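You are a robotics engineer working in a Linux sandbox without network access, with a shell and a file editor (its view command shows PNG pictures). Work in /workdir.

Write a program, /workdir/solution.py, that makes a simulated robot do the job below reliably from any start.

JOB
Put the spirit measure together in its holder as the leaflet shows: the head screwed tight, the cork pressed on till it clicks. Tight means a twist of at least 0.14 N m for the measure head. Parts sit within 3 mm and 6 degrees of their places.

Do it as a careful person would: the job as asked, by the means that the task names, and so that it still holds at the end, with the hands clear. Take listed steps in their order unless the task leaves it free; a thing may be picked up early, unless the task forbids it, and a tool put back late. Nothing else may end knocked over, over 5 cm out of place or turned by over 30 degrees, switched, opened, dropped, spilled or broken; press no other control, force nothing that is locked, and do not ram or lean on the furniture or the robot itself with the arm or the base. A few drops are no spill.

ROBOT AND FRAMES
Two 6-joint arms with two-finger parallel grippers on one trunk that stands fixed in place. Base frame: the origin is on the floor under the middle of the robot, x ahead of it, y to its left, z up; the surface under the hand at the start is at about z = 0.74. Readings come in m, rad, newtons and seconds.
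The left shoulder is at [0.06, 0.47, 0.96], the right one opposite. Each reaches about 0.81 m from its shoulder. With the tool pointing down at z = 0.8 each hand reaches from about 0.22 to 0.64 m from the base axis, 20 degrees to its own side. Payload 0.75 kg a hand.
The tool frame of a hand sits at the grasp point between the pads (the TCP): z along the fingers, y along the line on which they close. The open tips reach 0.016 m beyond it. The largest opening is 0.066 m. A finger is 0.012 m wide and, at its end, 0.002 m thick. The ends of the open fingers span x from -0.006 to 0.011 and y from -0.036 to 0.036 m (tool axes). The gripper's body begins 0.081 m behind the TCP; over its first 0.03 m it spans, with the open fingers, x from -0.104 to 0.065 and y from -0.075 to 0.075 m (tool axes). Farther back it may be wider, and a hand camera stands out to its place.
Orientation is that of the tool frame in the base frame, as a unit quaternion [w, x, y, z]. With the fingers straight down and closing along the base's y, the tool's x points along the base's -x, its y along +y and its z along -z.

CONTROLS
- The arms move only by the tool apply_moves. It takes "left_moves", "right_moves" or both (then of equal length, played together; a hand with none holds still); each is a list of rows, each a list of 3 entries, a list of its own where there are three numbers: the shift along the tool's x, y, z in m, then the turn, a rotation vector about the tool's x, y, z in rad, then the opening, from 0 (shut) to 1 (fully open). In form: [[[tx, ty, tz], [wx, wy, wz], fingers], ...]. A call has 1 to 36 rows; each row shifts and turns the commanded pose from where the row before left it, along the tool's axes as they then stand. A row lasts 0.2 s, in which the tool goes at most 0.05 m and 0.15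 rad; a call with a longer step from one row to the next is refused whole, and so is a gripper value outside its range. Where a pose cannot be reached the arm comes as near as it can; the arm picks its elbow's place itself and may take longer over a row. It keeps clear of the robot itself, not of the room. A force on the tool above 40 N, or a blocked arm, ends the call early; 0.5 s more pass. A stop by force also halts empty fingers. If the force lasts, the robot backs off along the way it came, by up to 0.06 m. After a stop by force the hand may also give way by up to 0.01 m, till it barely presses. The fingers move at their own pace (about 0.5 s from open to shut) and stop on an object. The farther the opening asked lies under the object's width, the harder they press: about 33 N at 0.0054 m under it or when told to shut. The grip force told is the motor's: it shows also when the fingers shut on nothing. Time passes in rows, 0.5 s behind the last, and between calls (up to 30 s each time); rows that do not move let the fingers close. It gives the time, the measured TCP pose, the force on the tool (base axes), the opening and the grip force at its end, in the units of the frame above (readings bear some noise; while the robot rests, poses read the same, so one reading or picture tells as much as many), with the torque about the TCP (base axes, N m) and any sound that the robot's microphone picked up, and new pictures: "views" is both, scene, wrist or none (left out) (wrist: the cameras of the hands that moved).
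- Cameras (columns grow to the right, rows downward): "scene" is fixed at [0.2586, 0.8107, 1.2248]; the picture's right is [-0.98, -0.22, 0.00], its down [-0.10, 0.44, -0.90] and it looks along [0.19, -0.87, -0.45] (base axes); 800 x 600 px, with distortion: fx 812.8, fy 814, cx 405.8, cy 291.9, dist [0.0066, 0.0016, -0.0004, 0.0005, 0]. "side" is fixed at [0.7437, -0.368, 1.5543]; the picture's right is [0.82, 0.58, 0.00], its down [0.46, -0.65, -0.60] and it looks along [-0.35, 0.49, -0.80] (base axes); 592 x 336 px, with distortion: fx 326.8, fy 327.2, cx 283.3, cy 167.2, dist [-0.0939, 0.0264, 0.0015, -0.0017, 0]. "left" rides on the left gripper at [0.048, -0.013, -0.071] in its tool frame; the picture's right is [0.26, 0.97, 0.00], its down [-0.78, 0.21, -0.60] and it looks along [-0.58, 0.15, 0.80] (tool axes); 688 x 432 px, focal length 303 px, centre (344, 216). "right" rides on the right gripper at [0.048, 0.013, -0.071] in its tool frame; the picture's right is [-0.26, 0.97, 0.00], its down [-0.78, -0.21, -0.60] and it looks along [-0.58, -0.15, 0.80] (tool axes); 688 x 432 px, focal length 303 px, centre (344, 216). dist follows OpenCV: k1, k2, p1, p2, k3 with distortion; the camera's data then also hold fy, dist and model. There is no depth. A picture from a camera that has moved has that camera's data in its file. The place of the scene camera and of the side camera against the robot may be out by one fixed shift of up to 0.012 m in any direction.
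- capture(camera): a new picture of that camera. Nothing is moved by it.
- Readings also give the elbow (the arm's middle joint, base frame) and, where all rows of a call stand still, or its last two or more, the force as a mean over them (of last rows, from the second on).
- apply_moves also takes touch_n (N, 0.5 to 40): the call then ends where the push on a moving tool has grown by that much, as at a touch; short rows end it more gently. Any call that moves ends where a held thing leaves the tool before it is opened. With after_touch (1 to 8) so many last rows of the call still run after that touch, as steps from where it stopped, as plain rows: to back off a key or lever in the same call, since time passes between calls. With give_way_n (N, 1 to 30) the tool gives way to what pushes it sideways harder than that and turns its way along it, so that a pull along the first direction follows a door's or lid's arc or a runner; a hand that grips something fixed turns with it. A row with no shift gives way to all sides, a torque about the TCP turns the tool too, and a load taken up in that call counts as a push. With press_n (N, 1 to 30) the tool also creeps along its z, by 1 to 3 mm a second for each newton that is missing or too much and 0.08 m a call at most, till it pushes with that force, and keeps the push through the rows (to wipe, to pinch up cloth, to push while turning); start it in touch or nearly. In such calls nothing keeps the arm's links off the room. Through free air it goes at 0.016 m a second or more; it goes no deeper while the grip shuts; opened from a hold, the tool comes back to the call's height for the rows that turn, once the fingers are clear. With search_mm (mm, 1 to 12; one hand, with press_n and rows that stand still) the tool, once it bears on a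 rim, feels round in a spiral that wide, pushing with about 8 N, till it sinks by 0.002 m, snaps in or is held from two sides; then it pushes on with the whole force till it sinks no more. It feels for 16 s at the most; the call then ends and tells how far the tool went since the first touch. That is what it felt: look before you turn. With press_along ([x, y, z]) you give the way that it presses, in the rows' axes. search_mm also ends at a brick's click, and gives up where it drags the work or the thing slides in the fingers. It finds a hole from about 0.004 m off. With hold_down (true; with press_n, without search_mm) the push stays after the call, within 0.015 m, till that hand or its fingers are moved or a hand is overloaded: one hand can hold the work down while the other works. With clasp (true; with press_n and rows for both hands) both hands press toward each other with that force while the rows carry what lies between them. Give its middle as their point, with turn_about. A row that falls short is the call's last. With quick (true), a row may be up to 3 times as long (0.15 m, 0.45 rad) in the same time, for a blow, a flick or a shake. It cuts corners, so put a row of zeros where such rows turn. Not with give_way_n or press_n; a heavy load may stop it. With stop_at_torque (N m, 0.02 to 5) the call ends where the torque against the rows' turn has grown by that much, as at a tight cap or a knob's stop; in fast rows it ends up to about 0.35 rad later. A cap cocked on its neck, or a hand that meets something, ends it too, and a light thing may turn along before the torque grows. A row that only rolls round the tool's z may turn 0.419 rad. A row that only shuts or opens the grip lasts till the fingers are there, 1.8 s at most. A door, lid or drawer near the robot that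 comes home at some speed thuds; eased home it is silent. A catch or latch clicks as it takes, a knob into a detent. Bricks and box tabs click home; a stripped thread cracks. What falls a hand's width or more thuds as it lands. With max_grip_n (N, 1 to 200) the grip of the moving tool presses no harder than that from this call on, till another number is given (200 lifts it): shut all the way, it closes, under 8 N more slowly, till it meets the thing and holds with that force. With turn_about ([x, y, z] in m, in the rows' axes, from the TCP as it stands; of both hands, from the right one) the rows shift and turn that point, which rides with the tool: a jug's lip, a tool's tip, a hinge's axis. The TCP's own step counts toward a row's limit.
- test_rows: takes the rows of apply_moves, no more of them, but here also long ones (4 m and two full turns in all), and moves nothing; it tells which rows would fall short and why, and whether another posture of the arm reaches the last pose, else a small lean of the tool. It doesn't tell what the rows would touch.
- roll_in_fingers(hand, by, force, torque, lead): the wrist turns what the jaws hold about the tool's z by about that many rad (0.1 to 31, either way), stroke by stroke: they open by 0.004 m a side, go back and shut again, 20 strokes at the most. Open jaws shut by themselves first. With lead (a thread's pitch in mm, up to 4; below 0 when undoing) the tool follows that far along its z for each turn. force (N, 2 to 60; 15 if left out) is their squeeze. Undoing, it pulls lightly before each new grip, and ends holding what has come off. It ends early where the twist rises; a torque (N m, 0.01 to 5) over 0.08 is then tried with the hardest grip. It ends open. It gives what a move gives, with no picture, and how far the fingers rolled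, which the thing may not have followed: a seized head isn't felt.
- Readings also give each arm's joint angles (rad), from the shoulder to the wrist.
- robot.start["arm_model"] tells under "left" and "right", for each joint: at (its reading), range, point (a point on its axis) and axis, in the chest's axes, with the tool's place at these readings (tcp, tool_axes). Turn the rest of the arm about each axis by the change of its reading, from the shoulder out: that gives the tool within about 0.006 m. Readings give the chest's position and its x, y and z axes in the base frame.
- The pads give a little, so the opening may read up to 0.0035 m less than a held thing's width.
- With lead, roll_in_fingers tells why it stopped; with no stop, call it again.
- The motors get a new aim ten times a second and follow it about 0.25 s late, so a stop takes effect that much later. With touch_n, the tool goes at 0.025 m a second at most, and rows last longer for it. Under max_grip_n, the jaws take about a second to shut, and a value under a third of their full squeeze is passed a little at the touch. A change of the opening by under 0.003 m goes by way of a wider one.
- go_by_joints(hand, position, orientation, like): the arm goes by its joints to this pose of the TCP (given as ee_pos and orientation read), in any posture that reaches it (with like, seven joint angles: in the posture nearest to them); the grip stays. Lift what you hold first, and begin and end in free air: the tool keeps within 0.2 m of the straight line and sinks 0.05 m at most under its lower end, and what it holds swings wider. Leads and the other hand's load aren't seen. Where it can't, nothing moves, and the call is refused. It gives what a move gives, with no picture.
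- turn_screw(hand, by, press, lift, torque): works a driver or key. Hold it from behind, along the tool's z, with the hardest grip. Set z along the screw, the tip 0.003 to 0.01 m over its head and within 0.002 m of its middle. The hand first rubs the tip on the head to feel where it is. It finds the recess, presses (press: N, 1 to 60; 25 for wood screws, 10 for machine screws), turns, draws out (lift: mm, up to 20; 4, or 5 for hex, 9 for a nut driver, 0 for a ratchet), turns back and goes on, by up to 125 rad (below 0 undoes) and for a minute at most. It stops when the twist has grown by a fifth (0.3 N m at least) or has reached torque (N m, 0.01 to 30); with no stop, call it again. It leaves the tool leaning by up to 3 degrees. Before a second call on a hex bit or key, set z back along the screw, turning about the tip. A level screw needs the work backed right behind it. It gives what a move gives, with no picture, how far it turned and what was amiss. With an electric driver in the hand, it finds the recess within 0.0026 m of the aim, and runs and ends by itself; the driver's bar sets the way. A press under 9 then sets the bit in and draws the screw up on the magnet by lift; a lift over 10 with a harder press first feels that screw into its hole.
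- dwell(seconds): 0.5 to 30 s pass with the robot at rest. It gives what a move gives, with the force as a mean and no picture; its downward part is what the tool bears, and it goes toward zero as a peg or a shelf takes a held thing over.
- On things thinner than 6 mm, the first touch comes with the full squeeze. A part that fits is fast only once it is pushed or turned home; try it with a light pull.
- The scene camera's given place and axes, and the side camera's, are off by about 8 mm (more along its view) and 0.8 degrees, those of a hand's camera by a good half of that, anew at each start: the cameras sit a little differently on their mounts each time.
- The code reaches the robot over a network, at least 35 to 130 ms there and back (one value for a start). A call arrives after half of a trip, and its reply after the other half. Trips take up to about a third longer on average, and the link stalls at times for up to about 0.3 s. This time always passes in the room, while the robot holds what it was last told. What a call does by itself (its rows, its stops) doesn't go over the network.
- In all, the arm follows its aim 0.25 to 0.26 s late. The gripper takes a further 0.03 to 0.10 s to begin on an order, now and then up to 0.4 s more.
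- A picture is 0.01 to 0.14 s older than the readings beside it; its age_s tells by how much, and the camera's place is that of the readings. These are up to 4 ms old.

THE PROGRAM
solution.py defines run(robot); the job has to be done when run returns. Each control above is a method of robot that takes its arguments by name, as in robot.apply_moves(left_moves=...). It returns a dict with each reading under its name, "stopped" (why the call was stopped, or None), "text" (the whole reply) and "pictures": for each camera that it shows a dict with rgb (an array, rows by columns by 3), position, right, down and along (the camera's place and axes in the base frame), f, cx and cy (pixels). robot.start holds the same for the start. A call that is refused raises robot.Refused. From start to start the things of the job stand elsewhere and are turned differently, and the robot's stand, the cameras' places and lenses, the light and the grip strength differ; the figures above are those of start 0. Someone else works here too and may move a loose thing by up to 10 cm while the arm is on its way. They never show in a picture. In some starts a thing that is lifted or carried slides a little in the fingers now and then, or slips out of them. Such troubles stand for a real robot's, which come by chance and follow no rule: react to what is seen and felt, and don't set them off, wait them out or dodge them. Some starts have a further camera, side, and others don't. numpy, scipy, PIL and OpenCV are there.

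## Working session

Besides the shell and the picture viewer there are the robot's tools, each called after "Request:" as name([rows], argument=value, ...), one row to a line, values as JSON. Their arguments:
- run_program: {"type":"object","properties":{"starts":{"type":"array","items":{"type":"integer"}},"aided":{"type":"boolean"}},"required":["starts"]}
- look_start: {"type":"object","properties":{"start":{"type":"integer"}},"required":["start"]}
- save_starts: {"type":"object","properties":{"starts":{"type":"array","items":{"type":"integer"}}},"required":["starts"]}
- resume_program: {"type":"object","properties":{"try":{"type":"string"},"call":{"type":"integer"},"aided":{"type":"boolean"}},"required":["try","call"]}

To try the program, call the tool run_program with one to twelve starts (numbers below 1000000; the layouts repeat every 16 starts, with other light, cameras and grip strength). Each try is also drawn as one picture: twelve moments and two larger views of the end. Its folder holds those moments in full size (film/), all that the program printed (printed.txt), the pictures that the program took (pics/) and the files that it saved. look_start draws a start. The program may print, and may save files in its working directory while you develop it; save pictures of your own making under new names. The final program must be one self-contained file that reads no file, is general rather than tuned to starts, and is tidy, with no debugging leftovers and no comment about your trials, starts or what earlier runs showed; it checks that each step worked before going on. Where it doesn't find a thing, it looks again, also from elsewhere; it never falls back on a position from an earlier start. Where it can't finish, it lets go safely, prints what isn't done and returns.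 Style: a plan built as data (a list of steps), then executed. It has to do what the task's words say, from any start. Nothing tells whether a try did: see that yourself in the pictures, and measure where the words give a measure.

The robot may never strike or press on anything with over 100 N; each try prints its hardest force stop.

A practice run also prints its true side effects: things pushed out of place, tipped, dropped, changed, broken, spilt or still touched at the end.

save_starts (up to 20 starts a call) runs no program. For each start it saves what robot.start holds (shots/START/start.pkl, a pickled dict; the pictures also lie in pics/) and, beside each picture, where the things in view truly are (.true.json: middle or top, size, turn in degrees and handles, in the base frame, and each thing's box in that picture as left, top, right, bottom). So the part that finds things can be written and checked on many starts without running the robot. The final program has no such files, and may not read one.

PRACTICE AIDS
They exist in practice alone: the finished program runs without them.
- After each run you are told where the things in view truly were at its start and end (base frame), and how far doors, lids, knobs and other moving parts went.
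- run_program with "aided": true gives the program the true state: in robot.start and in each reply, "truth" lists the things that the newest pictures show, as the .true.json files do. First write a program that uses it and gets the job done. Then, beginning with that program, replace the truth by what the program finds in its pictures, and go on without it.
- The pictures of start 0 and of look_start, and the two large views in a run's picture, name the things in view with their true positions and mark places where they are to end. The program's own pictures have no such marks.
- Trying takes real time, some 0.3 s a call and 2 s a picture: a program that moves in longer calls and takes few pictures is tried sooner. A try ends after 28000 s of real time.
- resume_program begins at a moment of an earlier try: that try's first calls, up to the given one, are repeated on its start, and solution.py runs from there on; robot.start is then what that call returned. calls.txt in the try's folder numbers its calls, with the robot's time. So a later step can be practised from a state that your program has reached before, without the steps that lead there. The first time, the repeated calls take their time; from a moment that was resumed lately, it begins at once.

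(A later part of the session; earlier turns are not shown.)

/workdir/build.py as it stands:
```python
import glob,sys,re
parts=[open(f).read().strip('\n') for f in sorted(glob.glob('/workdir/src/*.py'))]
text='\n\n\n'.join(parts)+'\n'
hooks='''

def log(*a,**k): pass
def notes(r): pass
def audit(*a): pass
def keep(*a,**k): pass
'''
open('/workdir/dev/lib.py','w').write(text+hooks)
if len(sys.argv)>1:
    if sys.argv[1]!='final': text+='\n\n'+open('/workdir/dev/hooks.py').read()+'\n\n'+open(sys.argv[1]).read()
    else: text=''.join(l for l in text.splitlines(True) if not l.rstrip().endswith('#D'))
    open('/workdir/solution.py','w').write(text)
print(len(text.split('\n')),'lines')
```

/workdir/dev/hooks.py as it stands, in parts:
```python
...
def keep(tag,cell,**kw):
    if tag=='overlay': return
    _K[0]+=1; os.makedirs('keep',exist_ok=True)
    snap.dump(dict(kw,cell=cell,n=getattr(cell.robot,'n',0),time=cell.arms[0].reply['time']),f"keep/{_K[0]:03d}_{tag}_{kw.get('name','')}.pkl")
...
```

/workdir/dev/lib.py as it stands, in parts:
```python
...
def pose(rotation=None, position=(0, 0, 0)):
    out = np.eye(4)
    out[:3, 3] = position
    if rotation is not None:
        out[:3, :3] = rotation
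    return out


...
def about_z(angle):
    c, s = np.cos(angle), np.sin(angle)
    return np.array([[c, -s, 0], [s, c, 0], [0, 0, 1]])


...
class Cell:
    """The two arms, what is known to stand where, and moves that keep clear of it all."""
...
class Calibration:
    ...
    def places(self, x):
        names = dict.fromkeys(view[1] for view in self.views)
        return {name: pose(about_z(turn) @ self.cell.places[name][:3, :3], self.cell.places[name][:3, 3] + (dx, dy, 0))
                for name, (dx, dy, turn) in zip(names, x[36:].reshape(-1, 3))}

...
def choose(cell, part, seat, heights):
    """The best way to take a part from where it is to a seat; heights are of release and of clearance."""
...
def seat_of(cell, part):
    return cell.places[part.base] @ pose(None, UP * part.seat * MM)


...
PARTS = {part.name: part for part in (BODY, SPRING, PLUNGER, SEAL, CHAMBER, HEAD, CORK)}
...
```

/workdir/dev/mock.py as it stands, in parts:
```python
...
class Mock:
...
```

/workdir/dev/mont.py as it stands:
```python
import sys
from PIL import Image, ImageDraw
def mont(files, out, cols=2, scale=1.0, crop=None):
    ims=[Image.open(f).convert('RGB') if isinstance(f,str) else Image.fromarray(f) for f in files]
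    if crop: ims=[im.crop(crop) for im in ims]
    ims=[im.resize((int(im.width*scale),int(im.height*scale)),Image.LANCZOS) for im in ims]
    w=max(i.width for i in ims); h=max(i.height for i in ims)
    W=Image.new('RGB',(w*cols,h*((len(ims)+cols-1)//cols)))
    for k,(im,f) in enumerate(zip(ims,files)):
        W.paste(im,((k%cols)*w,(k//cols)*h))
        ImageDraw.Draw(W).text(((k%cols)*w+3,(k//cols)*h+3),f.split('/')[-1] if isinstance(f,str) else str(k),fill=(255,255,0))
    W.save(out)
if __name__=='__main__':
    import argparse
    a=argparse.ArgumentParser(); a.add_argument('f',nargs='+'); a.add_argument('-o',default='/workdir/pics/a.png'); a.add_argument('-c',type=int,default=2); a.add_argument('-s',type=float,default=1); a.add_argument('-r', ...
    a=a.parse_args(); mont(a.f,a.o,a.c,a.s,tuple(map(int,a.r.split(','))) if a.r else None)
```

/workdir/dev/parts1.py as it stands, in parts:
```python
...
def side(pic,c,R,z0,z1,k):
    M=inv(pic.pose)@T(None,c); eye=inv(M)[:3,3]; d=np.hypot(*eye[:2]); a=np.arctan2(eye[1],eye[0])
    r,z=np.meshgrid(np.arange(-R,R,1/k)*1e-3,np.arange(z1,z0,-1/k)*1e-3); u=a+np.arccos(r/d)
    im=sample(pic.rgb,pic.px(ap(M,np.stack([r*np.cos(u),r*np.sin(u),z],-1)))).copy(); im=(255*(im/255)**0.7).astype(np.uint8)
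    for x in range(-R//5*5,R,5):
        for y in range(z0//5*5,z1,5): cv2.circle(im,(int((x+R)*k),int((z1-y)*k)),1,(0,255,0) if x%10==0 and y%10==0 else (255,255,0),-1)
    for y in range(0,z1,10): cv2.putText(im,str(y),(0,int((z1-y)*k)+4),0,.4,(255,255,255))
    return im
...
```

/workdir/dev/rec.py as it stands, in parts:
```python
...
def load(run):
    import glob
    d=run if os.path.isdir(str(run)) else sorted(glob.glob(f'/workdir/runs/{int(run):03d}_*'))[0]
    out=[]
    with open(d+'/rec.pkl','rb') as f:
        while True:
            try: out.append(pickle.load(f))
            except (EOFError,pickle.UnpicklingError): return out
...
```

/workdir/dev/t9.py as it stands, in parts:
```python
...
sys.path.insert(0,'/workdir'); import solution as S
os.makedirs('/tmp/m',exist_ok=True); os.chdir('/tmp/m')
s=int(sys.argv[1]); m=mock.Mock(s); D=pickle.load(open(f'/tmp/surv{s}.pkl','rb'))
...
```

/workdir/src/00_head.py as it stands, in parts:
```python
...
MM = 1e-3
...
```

```bash
cd /workdir; sed -i "s/if tag=='overlay': return/if tag in('overlay','anchors'): return/" dev/hooks.py; python build.py dev/tail2.py; cd dev; sed -i "s#'/tmp/m'#'/tmp/m%s'%sys.argv[1]#g" t9.py; for s in 0 14; do (timeout 550 python t9.py $s > /tmp/o$s 2>&1 &) ; done; sleep 100; while pgrep -f t9.py >/dev/null; do sleep 3; done; cat /tmp/o0 /tmp/o14; grep -vE "cpu|anchors|probe|sight" /tmp/m0/log.txt | cut -c1-150 | head -100;  grep -vE "cpu|anchors|probe|sight" /tmp/m14/log.txt | cut -c1-150 | head -12
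```

```text
1960 lines
The measure is put together.
t 586.2 cpu 40
789 1911
Stopped: the spring cannot be reached. Not done: drop the spring in; put the plunger in; lay the seal in; put the chamber on; put the head on; screw the head tight; press the cork on.
t 69.6 cpu 11
115 201
VARIANT 0
FIT body left 0.11 tilt 0.23 t 0
  grip body True 0.0171 0.0
  watch 25 [-0.02 -0.2   0.02] own [-0.07  0.01  0.13]
  line_up 1 [ 0. -0. -0.] tilt 0.22
  down 11 -0.1,0.3,13,0 -0.4,0.5,11,-0 -0.4,0.6,8,-0 0.0,0.3,6,0 1.3,-1.1,3,2 0.8,-0.7,-2,2 0.8,-0.7,-2,2
  in [ 0.8 -0.7 -1.6] axis [ 0. -0.] t 37.6
SEATED (array([0., 0., 0.]), 0.0)
FIT spring left 0.93 tilt 0.85 t 40.6
  grip spring True 0.0105 0.0
  watch 25 [ 0.05 -0.19  0.01] own [-0.1  -0.01  0.04]
  line_up 1 [-0.002 -0.     0.   ] tilt 0.85
  down 8 -0.6,0.6,51,0 -0.3,0.4,48,-1 -0.3,0.4,45,-1 0.1,0.3,42,-1 0.2,0.2,41,-0
  in [ 0.2  0.2 40.5] axis [ 0.01 -0.02] t 80.0
SEATED (array([0., 0., 0.]), 0.0)
FIT plunger right 0.32 tilt 0.73 t 83.0
  grip plunger True 0.0106 0.1
  watch 25 [-0.12  0.21  0.04] own [-0.08 -0.04  0.07]
  line_up 1 [-0.001  0.001  0.   ] tilt 0.73
  down 16 -0.4,0.7,31,0 0.5,1.1,31,4 0.0,0.1,27,3 0.1,0.0,25,5 0.2,0.0,22,6 0.1,-0.0,15,6 0.1,-0.0,15,6
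  in [ 0.1 -0.  15. ] axis [-0. -0.] t 127.0
SEATED (array([0., 0., 0.]), 0.0)
FIT seal right 0.41 tilt 0.73 t 130.0
  grip seal True 0.0405 0.1
  watch 25 [-0.13  0.21  0.06] own [-0.08 -0.04  0.04]
  line_up 1 [ 0.001 -0.001 -0.   ] tilt 0.73
  settle 3 [-0.  -0.2 -0.8]
  settle 0 [-0.  -0.2 -0.8]
SEATED (array([0., 0., 0.]), 0.0)
FIT chamber left 0.33 tilt 0.48 t 170.4
  grip chamber True 0.0405 0.0
  watch 25 [-0.19 -0.11  0.03] own [-0.04  0.07  0.07]
  line_up 1 [-0.001  0.     0.   ] tilt 0.47
  down 7 -0.2,0.0,8,0 -0.2,-0.1,6,-0 -0.0,-0.1,3,-0 -0.0,-0.1,1,-0 -0.0,-0.1,1,-0
  in [-0.  -0.1  0.9] axis [ 0.   -0.01] t 210.8
SEATED (array([0., 0., 0.]), 0.0)
FIT head left 0.64 tilt 0.23 t 213.8
  grip head True 0.0498 0.0
  watch 25 [-0.09 -0.23  0.06] own [-0.06  0.03  0.08]
  line_up 1 [-0.  0.  0.] tilt 0.22
  down 9 -0.1,0.0,12,0 -0.0,-0.0,10,0 -0.1,-0.0,8,-0 -0.1,-0.0,5,-0 -0.1,-0.1,1,-0 -0.1,-0.1,1,-0
  in [-0.1 -0.1  0.6] axis [ 0. -0.] t 254.2
SEATED (array([0., 0., 0.]), 0.0)
SCREW left 20 tilt 0.23 t 257.2
  stroke 0 w 0.0498 m 0.0 turn 1.71 1.71 dt 4.8 w 0.0498 m 0.0 f [-0.6 -0.6 -0.6] off [ 0.4  0.4 -3. ] []
  stroke 1 w 0.0498 m 0.0 turn 1.71 3.42 dt 4.8 w 0.0498 m 0.0 f [-0.6 -0.6 -0.6] off [-0.2 -0.2 -3.1] []
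  stroke 2 w 0.0498 m 0.0 turn 1.71 5.13 dt 4.8 w 0.0498 m 0.0 f [-0.6 -0.6 -0.6] off [-0.2 -0.2 -3. ] []
  stroke 3 w 0.0498 m 0.0 turn 1.71 6.84 dt 4.8 w 0.0498 m 0.0 f [-0.6 -0.6 -0.6] off [-0.1 -0.2 -3.1] []
  stroke 4 w 0.0498 m 0.0 turn 1.71 8.55 dt 4.8 w 0.0498 m 0.0 f [-0.6 -0.6 -0.6] off [-0.2 -0.2 -2.9] []
  stroke 5 w 0.0498 m 0.0 turn 1.71 10.26 dt 4.8 w 0.0498 m 0.0 f [-0.6 -0.6 -0.6] off [-0.2 -0.2 -3. ] []
  stroke 6 w 0.0498 m 0.0 turn 1.71 11.97 dt 4.8 w 0.0498 m 0.0 f [-0.6 -0.6 -0.6] off [-0.2 -0.2 -3.1] []
  stroke 7 w 0.0498 m 0.0 turn 1.71 13.68 dt 4.8 w 0.0498 m 0.0 f [-0.6 -0.6 -0.6] off [-0.3 -0.2 -3. ] []
  stroke 8 w 0.0498 m 0.0 turn 1.71 15.39 dt 4.8 w 0.0498 m 0.0 f [-0.6 -0.6 -0.6] off [-0.2 -0.2 -3.1] []
  stroke 9 w 0.0498 m 0.0 turn 1.71 17.09 dt 4.8 w 0.0498 m 0.0 f [-0.6 -0.6 -0.6] off [-0.2 -0.2 -3. ] []
  stroke 10 w 0.0498 m 0.0 turn 1.71 18.81 dt 4.8 w 0.0498 m 0.0 f [-0.6 -0.6 -0.6] off [-0.2 -0.1 -3.1] []
  stroke 11 w 0.0498 m 0.0 turn 1.71 20.51 dt 4.8 w 0.0498 m 0.0 f [-0.6 -0.6 -0.6] off [-0.2 -0.2 -2.9] []
  stroke 12 w 0.0498 m 0.0 turn 1.71 22.22 dt 4.8 w 0.0498 m 0.0 f [-0.6 -0.6 -0.6] off [-0.2 -0.1 -3.1] []
  stroke 13 w 0.0498 m 0.0 turn 1.71 23.93 dt 4.8 w 0.0498 m 0.0 f [-0.6 -0.6 -0.6] off [-0.2 -0.2 -3. ] []
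  stroke 14 w 0.0498 m 0.0 turn 1.71 25.64 dt 4.8 w 0.0498 m 0.0 f [-0.6 -0.6 -0.6] off [-0.2 -0.2 -3.1] []
  stroke 15 w 0.0498 m 0.0 turn 1.71 27.35 dt 4.8 w 0.0498 m 0.0 f [-0.6 -0.6 -0.6] off [-0.2 -0.2 -2.9] []
  stroke 16 w 0.0498 m 0.0 turn 1.71 29.06 dt 4.8 w 0.0498 m 0.0 f [-0.6 -0.6 -0.6] off [-0.2 -0.2 -3. ] []
  stroke 17 w 0.0498 m 0.0 turn 1.71 30.77 dt 4.8 w 0.0498 m 0.0 f [-0.6 -0.6 -0.6] off [-0.2 -0.3 -3.1] []
  stroke 18 w 0.0498 m 0.0 turn 1.71 32.48 dt 4.8 w 0.0498 m 0.0 f [-0.6 -0.6 -0.6] off [-0.2 -0.2 -3.1] []
  stroke 19 w 0.0498 m 0.0 turn 1.71 34.19 dt 4.8 w 0.0498 m 0.0 f [-0.6 -0.6 -0.6] off [-0.3 -0.2 -3. ] []
  watch 25 [ 0.04 -0.2   0.02] own [-0.08 -0.03  0.13]
SCREWED [0. 0. 0.]
FIT cork right 0.98 tilt 0.73 t 498.0
  grip cork True 0.023 0.1
  watch 25 [-0.08  0.21  0.  ] own [-0.08 -0.04  0.05]
  line_up 1 [ 0.001  0.    -0.   ] tilt 0.73
  down 15 0.0,-0.2,28,0 0.2,-0.1,25,-0 0.1,-0.2,21,-0 0.2,-0.1,14,-0 0.2,-0.2,8,-0 0.2,-0.2,3,-0
  in [ 0.2 -0.2  3.5] axis [ 0. -0.] t 537.0
  press 1 [-0.7 -0.7 -3.8] -0.4 [0. 0. 0.] lead [-0. 16.  6.  4.  1.  2.] None []
  press 2 [-1.6 -1.6 -8.5] -5.1 [0. 0. 0.] lead [-0. 16.  6.  4.  1.  2.] None []
  press 3 [ -2.5  -2.4 -13.6] -10.3 [0. 0. 0.] lead [-0. 17.  5.  3. -3.  1.] None []
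  press 4 [ -2.9  -2.  -18.4] -15.0 [0. 0. 0.] lead [-0. 16.  6. -2. -4.  1.] None []
  press 5 [ -2.6  -2.  -22.9] -19.6 [0. 0. 0.] lead [-1. 17.  5. -1. -2.  1.] None []
  press 6 [ -2.5  -1.9 -27.5] -24.2 [0. 0. 0.] lead [-1. 16.  7. -3. -5.  3.] None []
  press 7 [ -2.5  -2.  -32. ] -28.7 [0. 0. 0.] lead [-2. 16.  7. -3. -5.  3.] None []
  press 8 [ -2.7  -2.  -36.5] -33.2 [0. 0. 0.] lead [-2. 17.  5. -2. -2.  2.] None []
  press 9 [ -2.5  -2.1 -41.1] -37.7 [0. 0. 0.] lead [-3. 16.  7. -1. -5.  1.] None []
  press 10 [ -2.3  -2.3 -45.6] -42.2 [0. 0. 0.] lead [-2. 16.  7. -1. -5.  0.] None []
  press 11 [ -2.2  -2.5 -50.1] -46.7 [0. 0. 0.] lead [-2. 17.  6. -1. -4.  0.] None []
  press 12 [ -2.2  -2.5 -54.7] -51.3 [0. 0. 0.] lead [-2. 16.  6. -1. -4.  1.] None []
  press 13 [ -2.2  -2.5 -59.1] -55.7 [0. 0. 0.] lead [-2. 17.  5. -0. -3.  1.] None []
  press 14 [ -2.2  -2.5 -63.6] -60.2 [0. 0. 0.] lead [-2. 16.  6. -2. -4.  1.] None []
  press 15 [ -2.1  -2.5 -68. ] -64.7 [0. 0. 0.] lead [-2. 16.  6. -1. -4.  1.] None []
  press 16 [ -2.3  -2.6 -72.5] -69.2 [0. 0. 0.] lead [-2. 16.  6. -2. -4.  2.] None []
  press 17 [ -2.1  -2.7 -76.9] -73.6 [0. 0. 0.] lead [-2. 16.  6. -0. -4. -0.] None []
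  press 18 [ -2.2  -2.8 -81.5] -78.1 [0. 0. 0.] lead [-2. 16.  6. -2. -4.  1.] None []
  press 19 [ -2.2  -2.8 -85.9] -82.5 [0. 0. 0.] lead [-2. 17.  5. -1. -3.  1.] None []
  press 20 [ -2.4  -3.1 -90.7] -87.3 [0. 0. 0.] lead [-2. 16.  5. -3. -5.  2.] None []
  press 21 [ -2.5  -3.3 -95.7] -92.3 [0. 0. 0.] lead [-2. 16.  3. -2. -4.  1.] None []
  press 22 [  -2.8   -3.5 -101.1] -97.7 [0. 0. 0.] lead [-2. 17. -0. -2. -3.  1.] None []
  press 23 [  -3.1   -4.2 -107.1] -103.8 [0. 0. 0.] lead [-2. 17. -4. -1. -4.  1.] None []
  press 24 [  -3.6   -4.9 -113.9] -110.6 [0. 0. 0.] lead [ -3.  16. -10.  -1.  -5.   1.] None []
SEATED (array([0., 0., 0.]), 0.0)
CLICKED False
VARIANT 0
  grip plunger True 0.0106 0.0
PUT DOWN plunger [ 0.3598 -0.0401  0.7399] [-0.0001  0.001 ]
FIT body right 0.25 tilt 0.6 t 22.8
  grip body True 0.0171 0.0
  watch 25 [-0.22  0.01  0.08] own [ 0.   -0.09  0.1 ]
  line_up 1 [-0.    -0.001 -0.   ] tilt 0.6
  down 10 0.0,0.0,14,0 -0.1,0.1,12,-0 -0.1,0.1,10,0 -0.0,0.2,7,0 0.1,0.2,3,0 0.1,0.2,0,-0
  in [0.1 0.2 0.5] axis [-0. -0.] t 58.0
SEATED (array([0., 0., 0.]), 0.0)
Traceback (most recent call last):
  File "/workdir/solution.py", line 1891, in run
```

```bash
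cd /workdir/dev; cat > k6.py <<'E'
from dv import *
import mock,sys
np.set_printoptions(precision=3,suppress=True,linewidth=200)
for s in map(int,sys.argv[1:]):
    m=mock.Mock(s); D=pickle.load(open(f'/tmp/surv{s}.pkl','rb')); c=Cell(m); c.places=dict(D['places']); c.surveyed=True
    for a,e in zip(c.arms,D['errors']): a.errors=e
    if len(sys.argv)<4: print({k:v[:3,3] for k,v in c.places.items()})
    out=[]
    for p in PARTS.values():
        try:
            ch=choose(c,p,seat_of(c,p),(p.release*MM,p.clear*MM)); out.append('%s %s %.2f t%.2f'%(p.name[:3],ch.arm.side[0],ch.cost,np.arccos(-ch.grasp[2,2]))); c.places[p.name]=seat_of(c,p)@pose(about_z(ch.turn))
        except Trouble as e: out.append(p.name+' NONE'); c.places[p.name]=seat_of(c,p)
        c.built.append(p.name)
    print(s,c.places['holder'][:2,3],' | '.join(out))
E
python k6.py 14; python k6.py 0 1 2 3 4 5 6 7 8 9 10 11 12 13 15
```

```text
{'holder': array([ 0.475, -0.118,  0.74 ]), 'leaflet': array([ 0.666, -0.137,  0.74 ]), 'board': array([ 0.539, -0.324,  0.74 ]), 'seal': array([ 0.526, -0.385,  0.758]), 'cork': array([ 0.61, -0.14,  0.74]), 'head': array([0.677, 0.146, 0.74 ]), 'plunger': array([ 0.472, -0.123,  0.748]), 'chamber': array([0.431, 0.14 , 0.74 ]), 'body': array([ 0.561, -0.018,  0.74 ]), 'spring': array([ 0.529, -0.105,  0.74 ])}
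14 [ 0.475 -0.118] bod r 0.33 t0.60 | spring NONE | plunger NONE | sea r 0.18 t0.10 | cha l 0.84 t0.85 | hea l 1.67 t0.85 | cor r 0.79 t0.48
0 [0.484 0.078] bod l 0.11 t0.23 | spr l 0.93 t0.85 | plu r 0.32 t0.73 | sea r 0.42 t0.73 | cha l 0.33 t0.48 | hea l 0.64 t0.23 | cor r 0.98 t0.73
1 [0.532 0.037] bod l 0.14 t0.48 | spr r 1.18 t0.73 | plu r 0.30 t0.73 | sea r 0.41 t0.73 | cha l 0.35 t0.48 | hea l 0.70 t0.48 | cor r 0.76 t0.73
2 [ 0.479 -0.017] bod l 0.22 t0.60 | spr r 0.40 t0.35 | plu r 0.11 t0.35 | sea r 0.26 t0.35 | cha l 0.35 t0.48 | hea l 0.68 t0.48 | cor r 0.62 t0.48
3 [0.526 0.032] bod l 0.22 t0.48 | spr r 0.59 t0.60 | plu r 0.30 t0.73 | sea r 0.42 t0.60 | cha l 0.38 t0.48 | hea l 0.69 t0.48 | cor r 0.75 t0.73
4 [ 0.469 -0.068] bod r 0.11 t0.48 | spr r 1.17 t0.60 | plu r 0.17 t0.35 | sea r 0.23 t0.23 | cha l 0.47 t0.60 | hea r 0.61 t0.35 | cor r 0.60 t0.23
5 [ 0.48 -0.02] bod l 0.13 t0.48 | spr l 1.21 t0.85 | plu r 0.12 t0.35 | sea r 0.25 t0.35 | cha l 0.36 t0.48 | hea r 0.69 t0.48 | cor r 0.63 t0.35
6 [ 0.474 -0.026] bod l 0.17 t0.60 | spr r 0.35 t0.35 | plu r 0.12 t0.35 | sea r 0.29 t0.35 | cha l 0.40 t0.60 | hea l 0.69 t0.48 | cor r 0.60 t0.35
7 [0.481 0.075] bod l 0.10 t0.48 | spr l 0.73 t0.60 | plu r 0.29 t0.73 | sea r 0.39 t0.60 | cha l 0.30 t0.23 | hea l 0.68 t0.48 | cor r 0.76 t0.73
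8 [0.48  0.076] bod l 0.06 t0.23 | spr l 0.31 t0.23 | plu r 1.08 t0.98 | sea r 0.40 t0.73 | cha l 0.35 t0.35 | hea l 0.65 t0.23 | cor r 0.75 t0.73
9 [0.483 0.033] bod l 0.10 t0.35 | spring NONE | plu r 0.26 t0.60 | sea r 0.31 t0.60 | cha l 0.37 t0.48 | hea l 0.65 t0.35 | cor r 0.70 t0.60
10 [0.479 0.029] bod r 0.32 t0.73 | spr r 0.44 t0.48 | plu r 0.21 t0.48 | sea r 0.29 t0.48 | cha l 0.35 t0.48 | hea l 0.64 t0.35 | cor r 0.68 t0.60
11 [0.479 0.078] bod l 0.04 t0.23 | spr r 0.54 t0.73 | plu l 0.11 t0.35 | sea r 0.41 t0.73 | cha l 0.29 t0.23 | hea l 0.58 t0.23 | cor l 0.64 t0.48
12 [ 0.525 -0.07 ] bod r 0.24 t0.60 | spr r 0.35 t0.35 | plu r 0.18 t0.35 | sea r 0.27 t0.35 | cha l 0.77 t0.73 | hea l 1.02 t0.85 | cor l 1.00 t0.85
13 [0.475 0.078] bod l 0.03 t0.35 | spr r 0.84 t0.73 | plu r 0.31 t0.73 | sea r 0.42 t0.73 | cha l 0.30 t0.23 | hea l 0.63 t0.23 | cor l 0.55 t0.23
15 [ 0.526 -0.02 ] bod r 0.20 t0.60 | spr r 0.42 t0.48 | plu r 0.16 t0.48 | sea r 0.27 t0.48 | cha l 0.45 t0.60 | hea l 0.76 t0.60 | cor r 0.67 t0.60
```

Request:
run_program(starts=[32,34,35,36,39,40,42,44], aided=true)

```text
start 32: the program ran to its end; ended at 690 s after 574 calls; force stops 0; side effects: none; picture: runs/022_start32/film.png
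truly, at the start (base frame, m): measure body middle [0.409, 0.341, 0.787], turned -67.0 degrees; measure spring middle [0.558, 0.085, 0.751], turned 25.0 degrees; brass plunger middle [0.582, -0.217, 0.763], turned -53.0 degrees; red seal middle [0.395, -0.237, 0.76], turned -103.0 degrees; clear chamber middle [0.614, 0.22, 0.758], turned -66.0 degrees; measure head middle [0.389, 0.236, 0.765], turned 154.0 degrees; tapered cork middle [0.536, -0.01, 0.752], turned 179.0 degrees; draining board middle [0.409, -0.177, 0.751], turned -103.0 degrees
truly, at the end (base frame, m): measure body middle [0.48, 0.08, 0.795], turned -91.0 degrees; brass plunger middle [0.48, 0.081, 0.825], turned -66.0 degrees; red seal middle [0.48, 0.081, 0.796], turned -121.0 degrees; clear chamber middle [0.48, 0.081, 0.817], turned -65.0 degrees; measure head middle [0.48, 0.08, 0.859], turned 95.0 degrees; tapered cork middle [0.48, 0.081, 0.872], turned 130.0 degrees; draining board middle [0.407, -0.178, 0.751], turned -104.0 degrees
The measure is put together.
t 690.3 cpu 92

start 34: the program ran to its end; ended at 690 s after 508 calls; force stops 0; side effects: none; picture: runs/022_start34/film.png
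truly, at the start (base frame, m): measure body middle [0.568, 0.023, 0.787], turned 73.0 degrees; measure spring middle [0.504, -0.106, 0.751], turned -142.0 degrees; brass plunger middle [0.527, -0.163, 0.763], turned 119.0 degrees; red seal middle [0.49, -0.378, 0.76], turned -102.0 degrees; clear chamber middle [0.444, 0.097, 0.758], turned -155.0 degrees; measure head middle [0.523, 0.163, 0.765], turned -102.0 degrees; tapered cork middle [0.376, 0.043, 0.752], turned 144.0 degrees; draining board middle [0.503, -0.317, 0.751], turned -102.0 degrees
truly, at the end (base frame, m): measure body middle [0.48, -0.019, 0.795], turned 90.0 degrees; measure spring middle [0.48, -0.019, 0.805], turned -130.0 degrees; brass plunger middle [0.48, -0.02, 0.825], turned 161.0 degrees; red seal middle [0.48, -0.02, 0.796], turned -125.0 degrees; clear chamber middle [0.48, -0.019, 0.817], turned -124.0 degrees; measure head middle [0.48, -0.019, 0.856], turned 114.0 degrees; tapered cork middle [0.481, -0.02, 0.867], turned 90.0 degrees; draining board middle [0.501, -0.317, 0.751], turned -103.0 degrees
The measure is put together.
t 689.9 cpu 87

start 35: the program ran to its end; ended at 840 s after 631 calls; force stops 0; side effects: none; picture: runs/022_start35/film.png
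truly, at the start (base frame, m): measure body middle [0.432, 0.109, 0.787], turned -108.0 degrees; measure spring middle [0.538, -0.068, 0.751], turned 67.0 degrees; brass plunger middle [0.438, -0.173, 0.763], turned -84.0 degrees; red seal middle [0.623, -0.265, 0.76], turned -86.0 degrees; clear chamber middle [0.479, 0.424, 0.758], turned -39.0 degrees; measure head middle [0.64, 0.358, 0.765], turned -75.0 degrees; tapered cork middle [0.419, -0.071, 0.752], turned -63.0 degrees; draining board middle [0.619, -0.203, 0.751], turned -86.0 degrees
truly, at the end (base frame, m): measure body middle [0.53, 0.029, 0.795], turned -90.0 degrees; measure spring middle [0.53, 0.03, 0.805], turned 44.0 degrees; brass plunger middle [0.53, 0.029, 0.825], turned -49.0 degrees; red seal middle [0.53, 0.03, 0.796], turned -118.0 degrees; clear chamber middle [0.53, 0.03, 0.817], turned -147.0 degrees; measure head middle [0.53, 0.029, 0.856], turned 121.0 degrees; tapered cork middle [0.53, 0.029, 0.868], turned -70.0 degrees
The measure is put together.
t 839.5 cpu 92

start 36: the program ran to its end; ended at 749 s after 658 calls; force stops 0; side effects: none; picture: runs/022_start36/film.png
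truly, at the start (base frame, m): measure body middle [0.549, -0.067, 0.787], turned -37.0 degrees; measure spring middle [0.51, 0.059, 0.751], turned -137.0 degrees; brass plunger middle [0.354, -0.214, 0.763], turned -65.0 degrees; red seal middle [0.508, -0.349, 0.76], turned -92.0 degrees; clear chamber middle [0.486, 0.107, 0.758], turned 1.0 degrees; measure head middle [0.335, 0.032, 0.765], turned -39.0 degrees; tapered cork middle [0.411, -0.201, 0.752], turned 139.0 degrees; draining board middle [0.51, -0.287, 0.751], turned -92.0 degrees
truly, at the end (base frame, m): measure body middle [0.48, -0.07, 0.795], turned -90.0 degrees; measure spring middle [0.48, -0.07, 0.805], turned -34.0 degrees; brass plunger middle [0.48, -0.07, 0.825], turned 4.0 degrees; red seal middle [0.478, -0.07, 0.84], turned 97.0 degrees; clear chamber middle [0.486, 0.107, 0.758], turned 1.0 degrees; measure head middle [0.335, 0.032, 0.765], turned -39.0 degrees; tapered cork middle [0.411, -0.201, 0.752], turned 139.0 degrees; draining board middle [0.508, -0.287, 0.751], turned -93.0 degrees
Stopped: the seal does not stay in its place. Not done: lay the seal in; put the chamber on; put the head on; screw the head tight; press the cork on.
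t 749.1 cpu 124

start 39: the program ran to its end; ended at 744 s after 572 calls; force stops 8, the hardest at 48 N; side effects: none; picture: runs/022_start39/film.png
truly, at the start (base frame, m): measure body middle [0.588, 0.241, 0.787], turned -169.0 degrees; measure spring middle [0.615, 0.086, 0.751], turned -48.0 degrees; brass plunger middle [0.502, -0.272, 0.763], turned 57.0 degrees; red seal middle [0.451, -0.167, 0.76], turned -99.0 degrees; clear chamber middle [0.362, 0.137, 0.758], turned -48.0 degrees; measure head middle [0.664, 0.353, 0.765], turned -145.0 degrees; tapered cork middle [0.576, -0.177, 0.752], turned -10.0 degrees; draining board middle [0.461, -0.106, 0.751], turned -99.0 degrees; leaflet middle [0.761, -0.006, 0.873], turned -97.0 degrees
truly, at the end (base frame, m): measure body middle [0.48, 0.081, 0.795], turned 90.0 degrees; brass plunger middle [0.479, 0.081, 0.825], turned 25.0 degrees; red seal middle [0.48, 0.08, 0.839], turned 144.0 degrees; clear chamber middle [0.589, -0.162, 0.76], turned -103.0 degrees; measure head middle [0.664, 0.353, 0.765], turned -145.0 degrees; tapered cork middle [0.572, -0.193, 0.752], turned -6.0 degrees
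Stopped: the chamber is not to be seen. Not done: put the chamber on; put the head on; screw the head tight; press the cork on.
t 744.4 cpu 158

start 40: the program ran to its end; ended at 864 s after 740 calls; force stops 0; side effects: none; picture: runs/022_start40/film.png
truly, at the start (base frame, m): measure body middle [0.357, 0.141, 0.787], turned -117.0 degrees; measure spring middle [0.346, 0.073, 0.751], turned -11.0 degrees; brass plunger middle [0.586, 0.021, 0.763], turned -2.0 degrees; red seal middle [0.374, -0.207, 0.76], turned -72.0 degrees; clear chamber middle [0.344, 0.287, 0.758], turned -179.0 degrees; measure head middle [0.461, 0.415, 0.765], turned -81.0 degrees; tapered cork middle [0.55, -0.188, 0.752], turned -112.0 degrees; draining board middle [0.355, -0.148, 0.751], turned -72.0 degrees; leaflet middle [0.732, 0.098, 0.873], turned -83.0 degrees
truly, at the end (base frame, m): measure body middle [0.48, 0.08, 0.795], turned -91.0 degrees; measure spring middle [0.48, 0.081, 0.805], turned -122.0 degrees; brass plunger middle [0.48, 0.081, 0.825], turned 30.0 degrees; red seal middle [0.48, 0.081, 0.796], turned -47.0 degrees; clear chamber middle [0.48, 0.081, 0.817], turned -112.0 degrees; measure head middle [0.48, 0.08, 0.859], turned 134.0 degrees; tapered cork middle [0.48, 0.081, 0.872], turned -78.0 degrees; draining board middle [0.356, -0.148, 0.751], turned -71.0 degrees
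The measure is put together.
t 863.6 cpu 117

start 42: the program ran to its end; ended at 885 s after 755 calls; force stops 0; side effects: none; picture: runs/022_start42/film.png
truly, at the start (base frame, m): measure body middle [0.413, -0.148, 0.787], turned 80.0 degrees; measure spring middle [0.501, -0.059, 0.751], turned -102.0 degrees; brass plunger middle [0.354, -0.153, 0.763], turned -39.0 degrees; red seal middle [0.56, -0.249, 0.76], turned -74.0 degrees; clear chamber middle [0.387, 0.336, 0.758], turned -172.0 degrees; measure head middle [0.409, 0.146, 0.765], turned -131.0 degrees; tapered cork middle [0.421, -0.215, 0.752], turned -70.0 degrees; draining board middle [0.543, -0.189, 0.751], turned -74.0 degrees; leaflet middle [0.739, -0.02, 0.873], turned -94.0 degrees
truly, at the end (base frame, m): measure body middle [0.48, 0.03, 0.795], turned 90.0 degrees; measure spring middle [0.48, 0.03, 0.805], turned -118.0 degrees; brass plunger middle [0.48, 0.031, 0.825], turned -89.0 degrees; red seal middle [0.48, 0.03, 0.796], turned -125.0 degrees; clear chamber middle [0.481, 0.03, 0.817], turned -142.0 degrees; measure head middle [0.48, 0.03, 0.859], turned 38.0 degrees; tapered cork middle [0.48, 0.03, 0.87], turned -18.0 degrees; draining board middle [0.543, -0.189, 0.751], turned -74.0 degrees
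The measure is put together.
t 885.1 cpu 116

start 44: the program ran to its end; ended at 870 s after 814 calls; force stops 0; side effects: none; picture: runs/022_start44/film.png
truly, at the start (base frame, m): measure body middle [0.386, 0.111, 0.787], turned -124.0 degrees; measure spring middle [0.512, -0.16, 0.751], turned -165.0 degrees; brass plunger middle [0.504, -0.235, 0.771], turned 177.0 degrees; red seal middle [0.479, -0.348, 0.76], turned -87.0 degrees; clear chamber middle [0.507, 0.254, 0.758], turned 104.0 degrees; measure head middle [0.602, 0.233, 0.765], turned -13.0 degrees; tapered cork middle [0.532, 0.038, 0.752], turned -152.0 degrees; draining board middle [0.475, -0.286, 0.751], turned -87.0 degrees
truly, at the end (base frame, m): measure body middle [0.53, -0.071, 0.795], turned -90.0 degrees; red seal middle [0.53, -0.071, 0.796], turned -136.0 degrees; clear chamber middle [0.53, -0.07, 0.817], turned 143.0 degrees; measure head middle [0.53, -0.071, 0.859], turned 179.0 degrees; tapered cork middle [0.53, -0.071, 0.872], turned 174.0 degrees; draining board middle [0.475, -0.286, 0.751], turned -87.0 degrees
The measure is put together.
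t 869.9 cpu 125
```

```bash
cd /workdir/runs; for s in 32 34 35 40 42 44; do echo "== $s"; grep -E "^(VARIANT|FIT|SEATED|LOST|BAD|PUT|SCREW|CLICK|  in |  settle)" 022_start$s/log.txt | sed 's/array//; s/  */ /g' | paste -sd'|' | cut -c1-2200; done
```

```text
== 32
VARIANT 1|FIT body left 0.11 tilt 0.1 t 115.3| in [-0.5 0.4 2.3] axis [-0.02 0.02] t 168.3|SEATED (([ 0.9, -2.2, -1.2]), 0.04)|FIT spring left 1.0 tilt 0.85 t 174.8| in [-0.4 1.6 38.7] axis [0.01 0.03] t 221.7|SEATED None|FIT plunger right 0.31 tilt 0.73 t 227.8| in [ 0. 0.4 15.5] axis [-0.01 0.05] t 273.6|SEATED (([ 1.3, 0.1, -1.3]), 0.04)|FIT seal right 0.49 tilt 0.73 t 279.2| in [-0.4 0.4 46.8] axis [-0.04 -0. ] t 335.1| in [-0.9 -0.4 30. ] axis [-0. 0.03] t 358.9|SEATED (([ 0.8, 1.9, 43.3]), 0.64)|FIT seal left 0.32 tilt 0.6 t 362.7| in [-2.6 1.1 29.2] axis [0.01 0.03] t 421.5|SEATED (([-0.3, 0.8, 0.7]), 0.03)|FIT chamber left 0.34 tilt 0.48 t 426.8| in [-1.1 1.1 1.4] axis [-0.02 0.04] t 479.2|SEATED (([ 0. , -0.5, 0.7]), 0.01)|FIT head left 0.62 tilt 0.1 t 484.0| in [ 0.1 -0.5 2.2] axis [-0.02 0.05] t 532.4|SEATED (([ 0.5, -0.9, 0.7]), 0.02)|SCREW left 20 tilt 0.23 t 538.0|SCREWED [ 0.6 -0.8 0.3]|FIT cork right 0.96 tilt 0.73 t 568.0| in [0.5 0.3 3.2] axis [ 0.01 -0. ] t 612.0|SEATED (([-0.1, 0.1, 0.8]), 0.01)|CLICKED False
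== 34
VARIANT 5|FIT body left 0.23 tilt 0.6 t 114.8| in [ 0.8 -0.9 1.2] axis [ 0. -0.01] t 154.5|SEATED (([ 0.3, -0.4, -0.6]), 0.0)|FIT spring right 0.38 tilt 0.35 t 161.0| in [-0.1 -0.6 41.3] axis [-0.01 0. ] t 207.2|SEATED None|FIT plunger right 0.1 tilt 0.35 t 213.7| in [-0.6 -0.2 23.1] axis [-0.03 -0.04] t 261.7|SEATED (([-0.3, 0.2, -0.7]), 0.0)|FIT seal right 0.3 tilt 0.35 t 266.6| in [ 1.1 -0.6 33.7] axis [-0.09 0.02] t 314.8|SEATED (([ 0.8, -0.1, 0. ]), 0.01)|FIT chamber left 0.36 tilt 0.48 t 320.2| in [-1. 1. 0.2] axis [-0. 0.01] t 365.1|SEATED (([-0.5, 0.8, 0.2]), 0.01)|FIT head left 0.68 tilt 0.48 t 370.7| in [ 0.9 -0.2 1. ] axis [-0. 0.01] t 418.2|SEATED (([0.5, 0.1, 0. ]), 0.0)|SCREW right 20 tilt 0.48 t 423.8|SCREWED [ 0.4 0.2 -3.1]|FIT cork right 0.62 tilt 0.48 t 566.0| in [0.3 0.1 2.6] axis [ 0.01 -0.01] t 614.5|SEATED (([ 0.1, 0.1, -0.6]), 0.01)|CLICKED False
== 35
VARIANT 0|FIT body left 0.18 tilt 0.6 t 120.4| in [-0.6 -0.1 0.7] axis [ 0. -0.] t 162.2|SEATED (([ 0.5, -0.2, -0.2]), 0.01)|FIT spring right 0.59 tilt 0.6 t 168.9| in [-0.8 0.3 47. ] axis [-0.01 -0.02] t 223.6| in [ 0.3 -0.7 41.3] axis [-0. 0.] t 249.2|SEATED None|FIT plunger right 0.3 tilt 0.73 t 255.8| in [0. 0.3 9.7] axis [0.03 0.03] t 302.8|SEATED (([ 0.9, 0.4, -1.9]), 0.02)|FIT seal right 0.41 tilt 0.6 t 308.6| settle 4 [ 0.2 -0.1 -1.1]| settle 0 [ 0.1 -0.1 -1.1]|SEATED (([ 0.6, -0.7, 43.1]), 0.43)|FIT seal left 0.32 tilt 0.6 t 362.1| settle 10 [-0.2 -0. -0.7]| settle 0 [-0.2 0.1 -0.7]|SEATED (([-0.7, -0.2, 0.2]), 0.01)|FIT chamber left 0.38 tilt 0.48 t 422.3| in [-0.6 -0.1 1. ] axis [-0.03 0.04] t 474.9|SEATED (([-1.1, 0. , 0.5]), 0.01)|FIT head left 0.69 tilt 0.48 t 480.7| in [ 1.3 -0.6 0.1] axis [-0.03 0.04] t 534.1|SEATED (([ 0.6, -0.5, -0.5]), 0.0)|SCREW left 20 tilt 0.6 t 540.1|SCREWED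 [ 0.7 -0.3 -3.4]|FIT cork right 0.76 tilt 0.73 t 692.7| in [0.9 0.2 2.6] axis [-0.03 -0.03] t 755.0|SEATED (([-0. , 0. , -0.5]), 0.0)|CLICKED False
== 40
VARIANT 6|FIT body left 0.06 tilt 0.23 t 112.6| in [ 0.8 -0.2 0.5] axis [-0. 0.] t 153.8|SEATED (([ 1.1, 2.2, -1. ]), 0.01)|FIT spring left 0.32 tilt 0.23 t 160.9| in [-0.1 -0.1 48.2] axis [-0. -0.03] t 212.6| in [-0.6 0.8 50.2] axis [-0.05 0.01] t 233.6| in [-0.3 -1.2 51.9] axis [-0.02 0.01] t 251.9| in [-1.4 0.6 50.4] axis [-0.04 0.02] t 270.6| in [ 0.1 0.6 50.8] axis [-0.01 0.01] t 286.5| in [-1. -0.5 48.2] axis [-0.03 0.02] t 309.4|BAD GRIP the spring sits badly in the hand|PUT DOWN spring [0.36 0.1597 0.7395] [ 0.0044 -0.0073]|FIT spring left 0.35 tilt 0.23 t 326.3| in [ 0.1 0.7 41.4] axis [-0.01 0.01] t 372.7|SEATED None|FIT plunger right 1.15 tilt 0.98 t 379.4| in [-0.3 -0.2 15.3] axis [-0.03 -0.06] t 423.3|SEATED (([-0.1, 1.7, -1. ]), 0.01)|FIT seal right 0.43 tilt 0.73 t 428.7| settle 8 [-0.2 -0.1 -0.9]| settle 0 [-0.1 -0.1 -0.9]|SEATED (([ 0.7, 0.1, 42.9]), 0.54)|FIT seal left 0.24 tilt 0.35 t 482.1| settle 11 [ 0.1 0.1 -0.5]| settle 1 [ 0.1 -0.1 -0.4]|SEATED (([-0.3, -1.4, 43.3]), 0.51)|FIT seal left 0.15 tilt 0.48 t 536.0| settle 7 [ 0. 0.2 -0.2]| settle 1 [0. 0.1 0.1]|SEATED (([-0.4, 0.1, 0.4]), 0.01)|FIT chamber left 0.35 tilt 0.35 t 589.9| in [ 0.2 -0.6 0.9] axis [ 0.01 -0.02] t 636.1|SEATED (([-0.6, -1. , 0.6]), 0.01)|FIT head left 0.65 tilt 0.23 t 642.5| in [ 0.4 -0.6 2.9] axis [-0.02 0.01] t 693.9|SEATED (([-0.7, -0.4, 0.3]), 0.0)|SCREW left 20 tilt 0.23 t 699.5|SCREWED [-0. -0.6 -0.1]|FIT cork right 0.75 tilt 0.73 t 729.9| in [-0.8 0.7 1.8] axis [-0. 0.] t 784.3|SEATED (([-0.3, -0.5, 0.9]), 0.01)|CLICKED False
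== 42
VARIANT 2|FIT body right 0.32 tilt 0.73 t 114.6| in [ 1. -0.7 6.1] axis [-0.04 -0.02] t 168.1|SEATED (([0.1, 0.7, 0. ]), 0.02)|FIT spring right 0.43 tilt 0.48 t 174.2| in [-0.2 -0.3 38.3] axis [-0.04 -0.01] t 224.2|SEATED None|FIT plunger right 0.2 tilt 0.48 t 230.4| in [-0.2 0.1 13.9] axis [-0.02 0.01] t 277.1|SEATED (([ 0.2, -1.1, -0.9]), 0.03)|FIT seal right 0.28 tilt 0.48 t 282.2| settle 10 [0.3 0.1 0.4]| settle 0 [0. 0.1 0.4]|SEATED (([-0.1, 0.2, 42.5]), 0.5)|FIT seal right 0.28 tilt 0.6 t 330.0| settle 7 [-0.2 0.1 1.4]| settle 5 [-0.1 0. 0.2]|SEATED (([-0.2, -1.6, 44.3]), 0.55)|FIT seal right 0.21 tilt 0.48 t 386.5| settle 15 [ 0.2 -0.1 0.7]| settle 5 [ 0.2 0.1 -0.1]|SEATED (([-0.8, 0.4, 42.8]), 0.49)|FIT seal right 0.26 tilt 0.6 t 447.7| settle 13 [-0.2 0.2 0.2]| settle 11 [-0.1 0.1 -0.2]|SEATED (([-0.3, 0.1, 42.9]), 0.46)|FIT seal left 0.24 tilt 0.73 t 509.3| settle 4 [0.1 0.2 0.2]| settle 22 [ 0. 0.4 -0.7]|SEATED (([-0.5, 0.3, 0.2]), 0.02)|FIT chamber left 0.36 tilt 0.48 t 573.4| in [-0.5 0.3 1.2] axis [-0.02 -0.01] t 622.7|SEATED (([0.6, 0.9, 0.6]), 0.01)|FIT head left 0.64 tilt 0.35 t 628.0| in [ 0.7 -0.5 1.7] axis [-0.05 0.02] t 681.7|SEATED (([ 1.2, 0.6, -0.1]), 0.01)|SCREW left 20 tilt 0.35 t 687.0|SCREWED [ 2. -0.1 -0. ]|FIT cork right 0.68 tilt 0.6 t 728.7| in [-0.6 0.3 23.6] axis [-0.02 -0.03] t 782.8| in [-0.8 -0.3 19.9] axis [-0.03 -0.04] t 806.2|SEATED (([ 0.1, 0.2, -0.5]), 0.01)|CLICKED False
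== 44
VARIANT 3|FIT body right 0.23 tilt 0.6 t 113.2| in [-1.2 1.8 10.7] axis [ 0.01 -0.03] t 159.4| in [-0.6 0.5 12.1] axis [-0.02 -0.02] t 176.9| in [-0.3 1. 11.1] axis [-0.05 -0.02] t 193.8| in [ 0.4 0.9 11.5] axis [-0.03 -0.02] t 213.1| in [-2.5 0.9 11.3] axis [-0.04 -0.04] t 232.1| in [ 0.9 0.5 11.9] axis [-0.02 -0.01] t 253.1| in [ 0.1 1.8 10.7] axis [-0.03 -0.02] t 274.9| in [ 0.3 -1.8 11.8] axis [-0.02 -0.01] t 297.6| in [ 0.1 0.3 10.6] axis [-0.04 -0.02] t 324.8| in [ 0.7 0.1 11.6] axis [-0.02 -0.02] t 348.1| in [-0.7 0.1 11.8] axis [-0.02 -0.02] t 368.1|BAD GRIP the body does not go in|PUT DOWN body [0.3606 0.001 0.7407] [-0.0131 -0.0208]|FIT body right 0.07 tilt 0.35 t 398.3| in [0.2 1.1 0.4] axis [-0. -0.] t 438.0|SEATED (([ 0.1, -0.3, -1. ]), 0.01)|FIT spring right 0.35 tilt 0.35 t 444.6| in [-0.4 0.3 49.2] axis [-0.01 -0. ] t 489.4| in [-0.2 -0.5 38.9] axis [-0.02 0.02] t 504.8|SEATED None|FIT plunger right 0.18 tilt 0.35 t 510.7| in [ 0.3 0.5 15.4] axis [-0. -0.02] t 553.4|SEATED (([ 0.1, 1.4, -0.9]), 0.01)|FIT seal right 0.31 tilt 0.48 t 558.5| in [-0.3 0.5 31.2] axis [0.01 0. ] t 607.3|SEATED (([ 0.7, -0.1, -0. ]), 0.01)|FIT chamber left 0.83 tilt 0.85 t 612.5| in [0.6 0.2 0.6] axis [0.01 0.01] t 655.5|SEATED (([-0.3, 1. , 0.4]), 0.01)|FIT head left 1.06 tilt 0.85 t 661.2| in [-0.2 -0.6 1. ] axis [ 0.01 -0.02] t 702.7|SEATED (([ 0.2, -0. , -0.2]), 0.01)|SCREW right 20 tilt 0.48 t 708.4|SCREWED [-0.4 -0. -0.8]|FIT cork left 1.04 tilt 0.85 t 751.0| in [ 1. -1.1 4.2] axis [ 0.01 -0.01] t 796.9|SEATED (([0.3, 0.3, 1.1]), 0.01)|CLICKED False
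```

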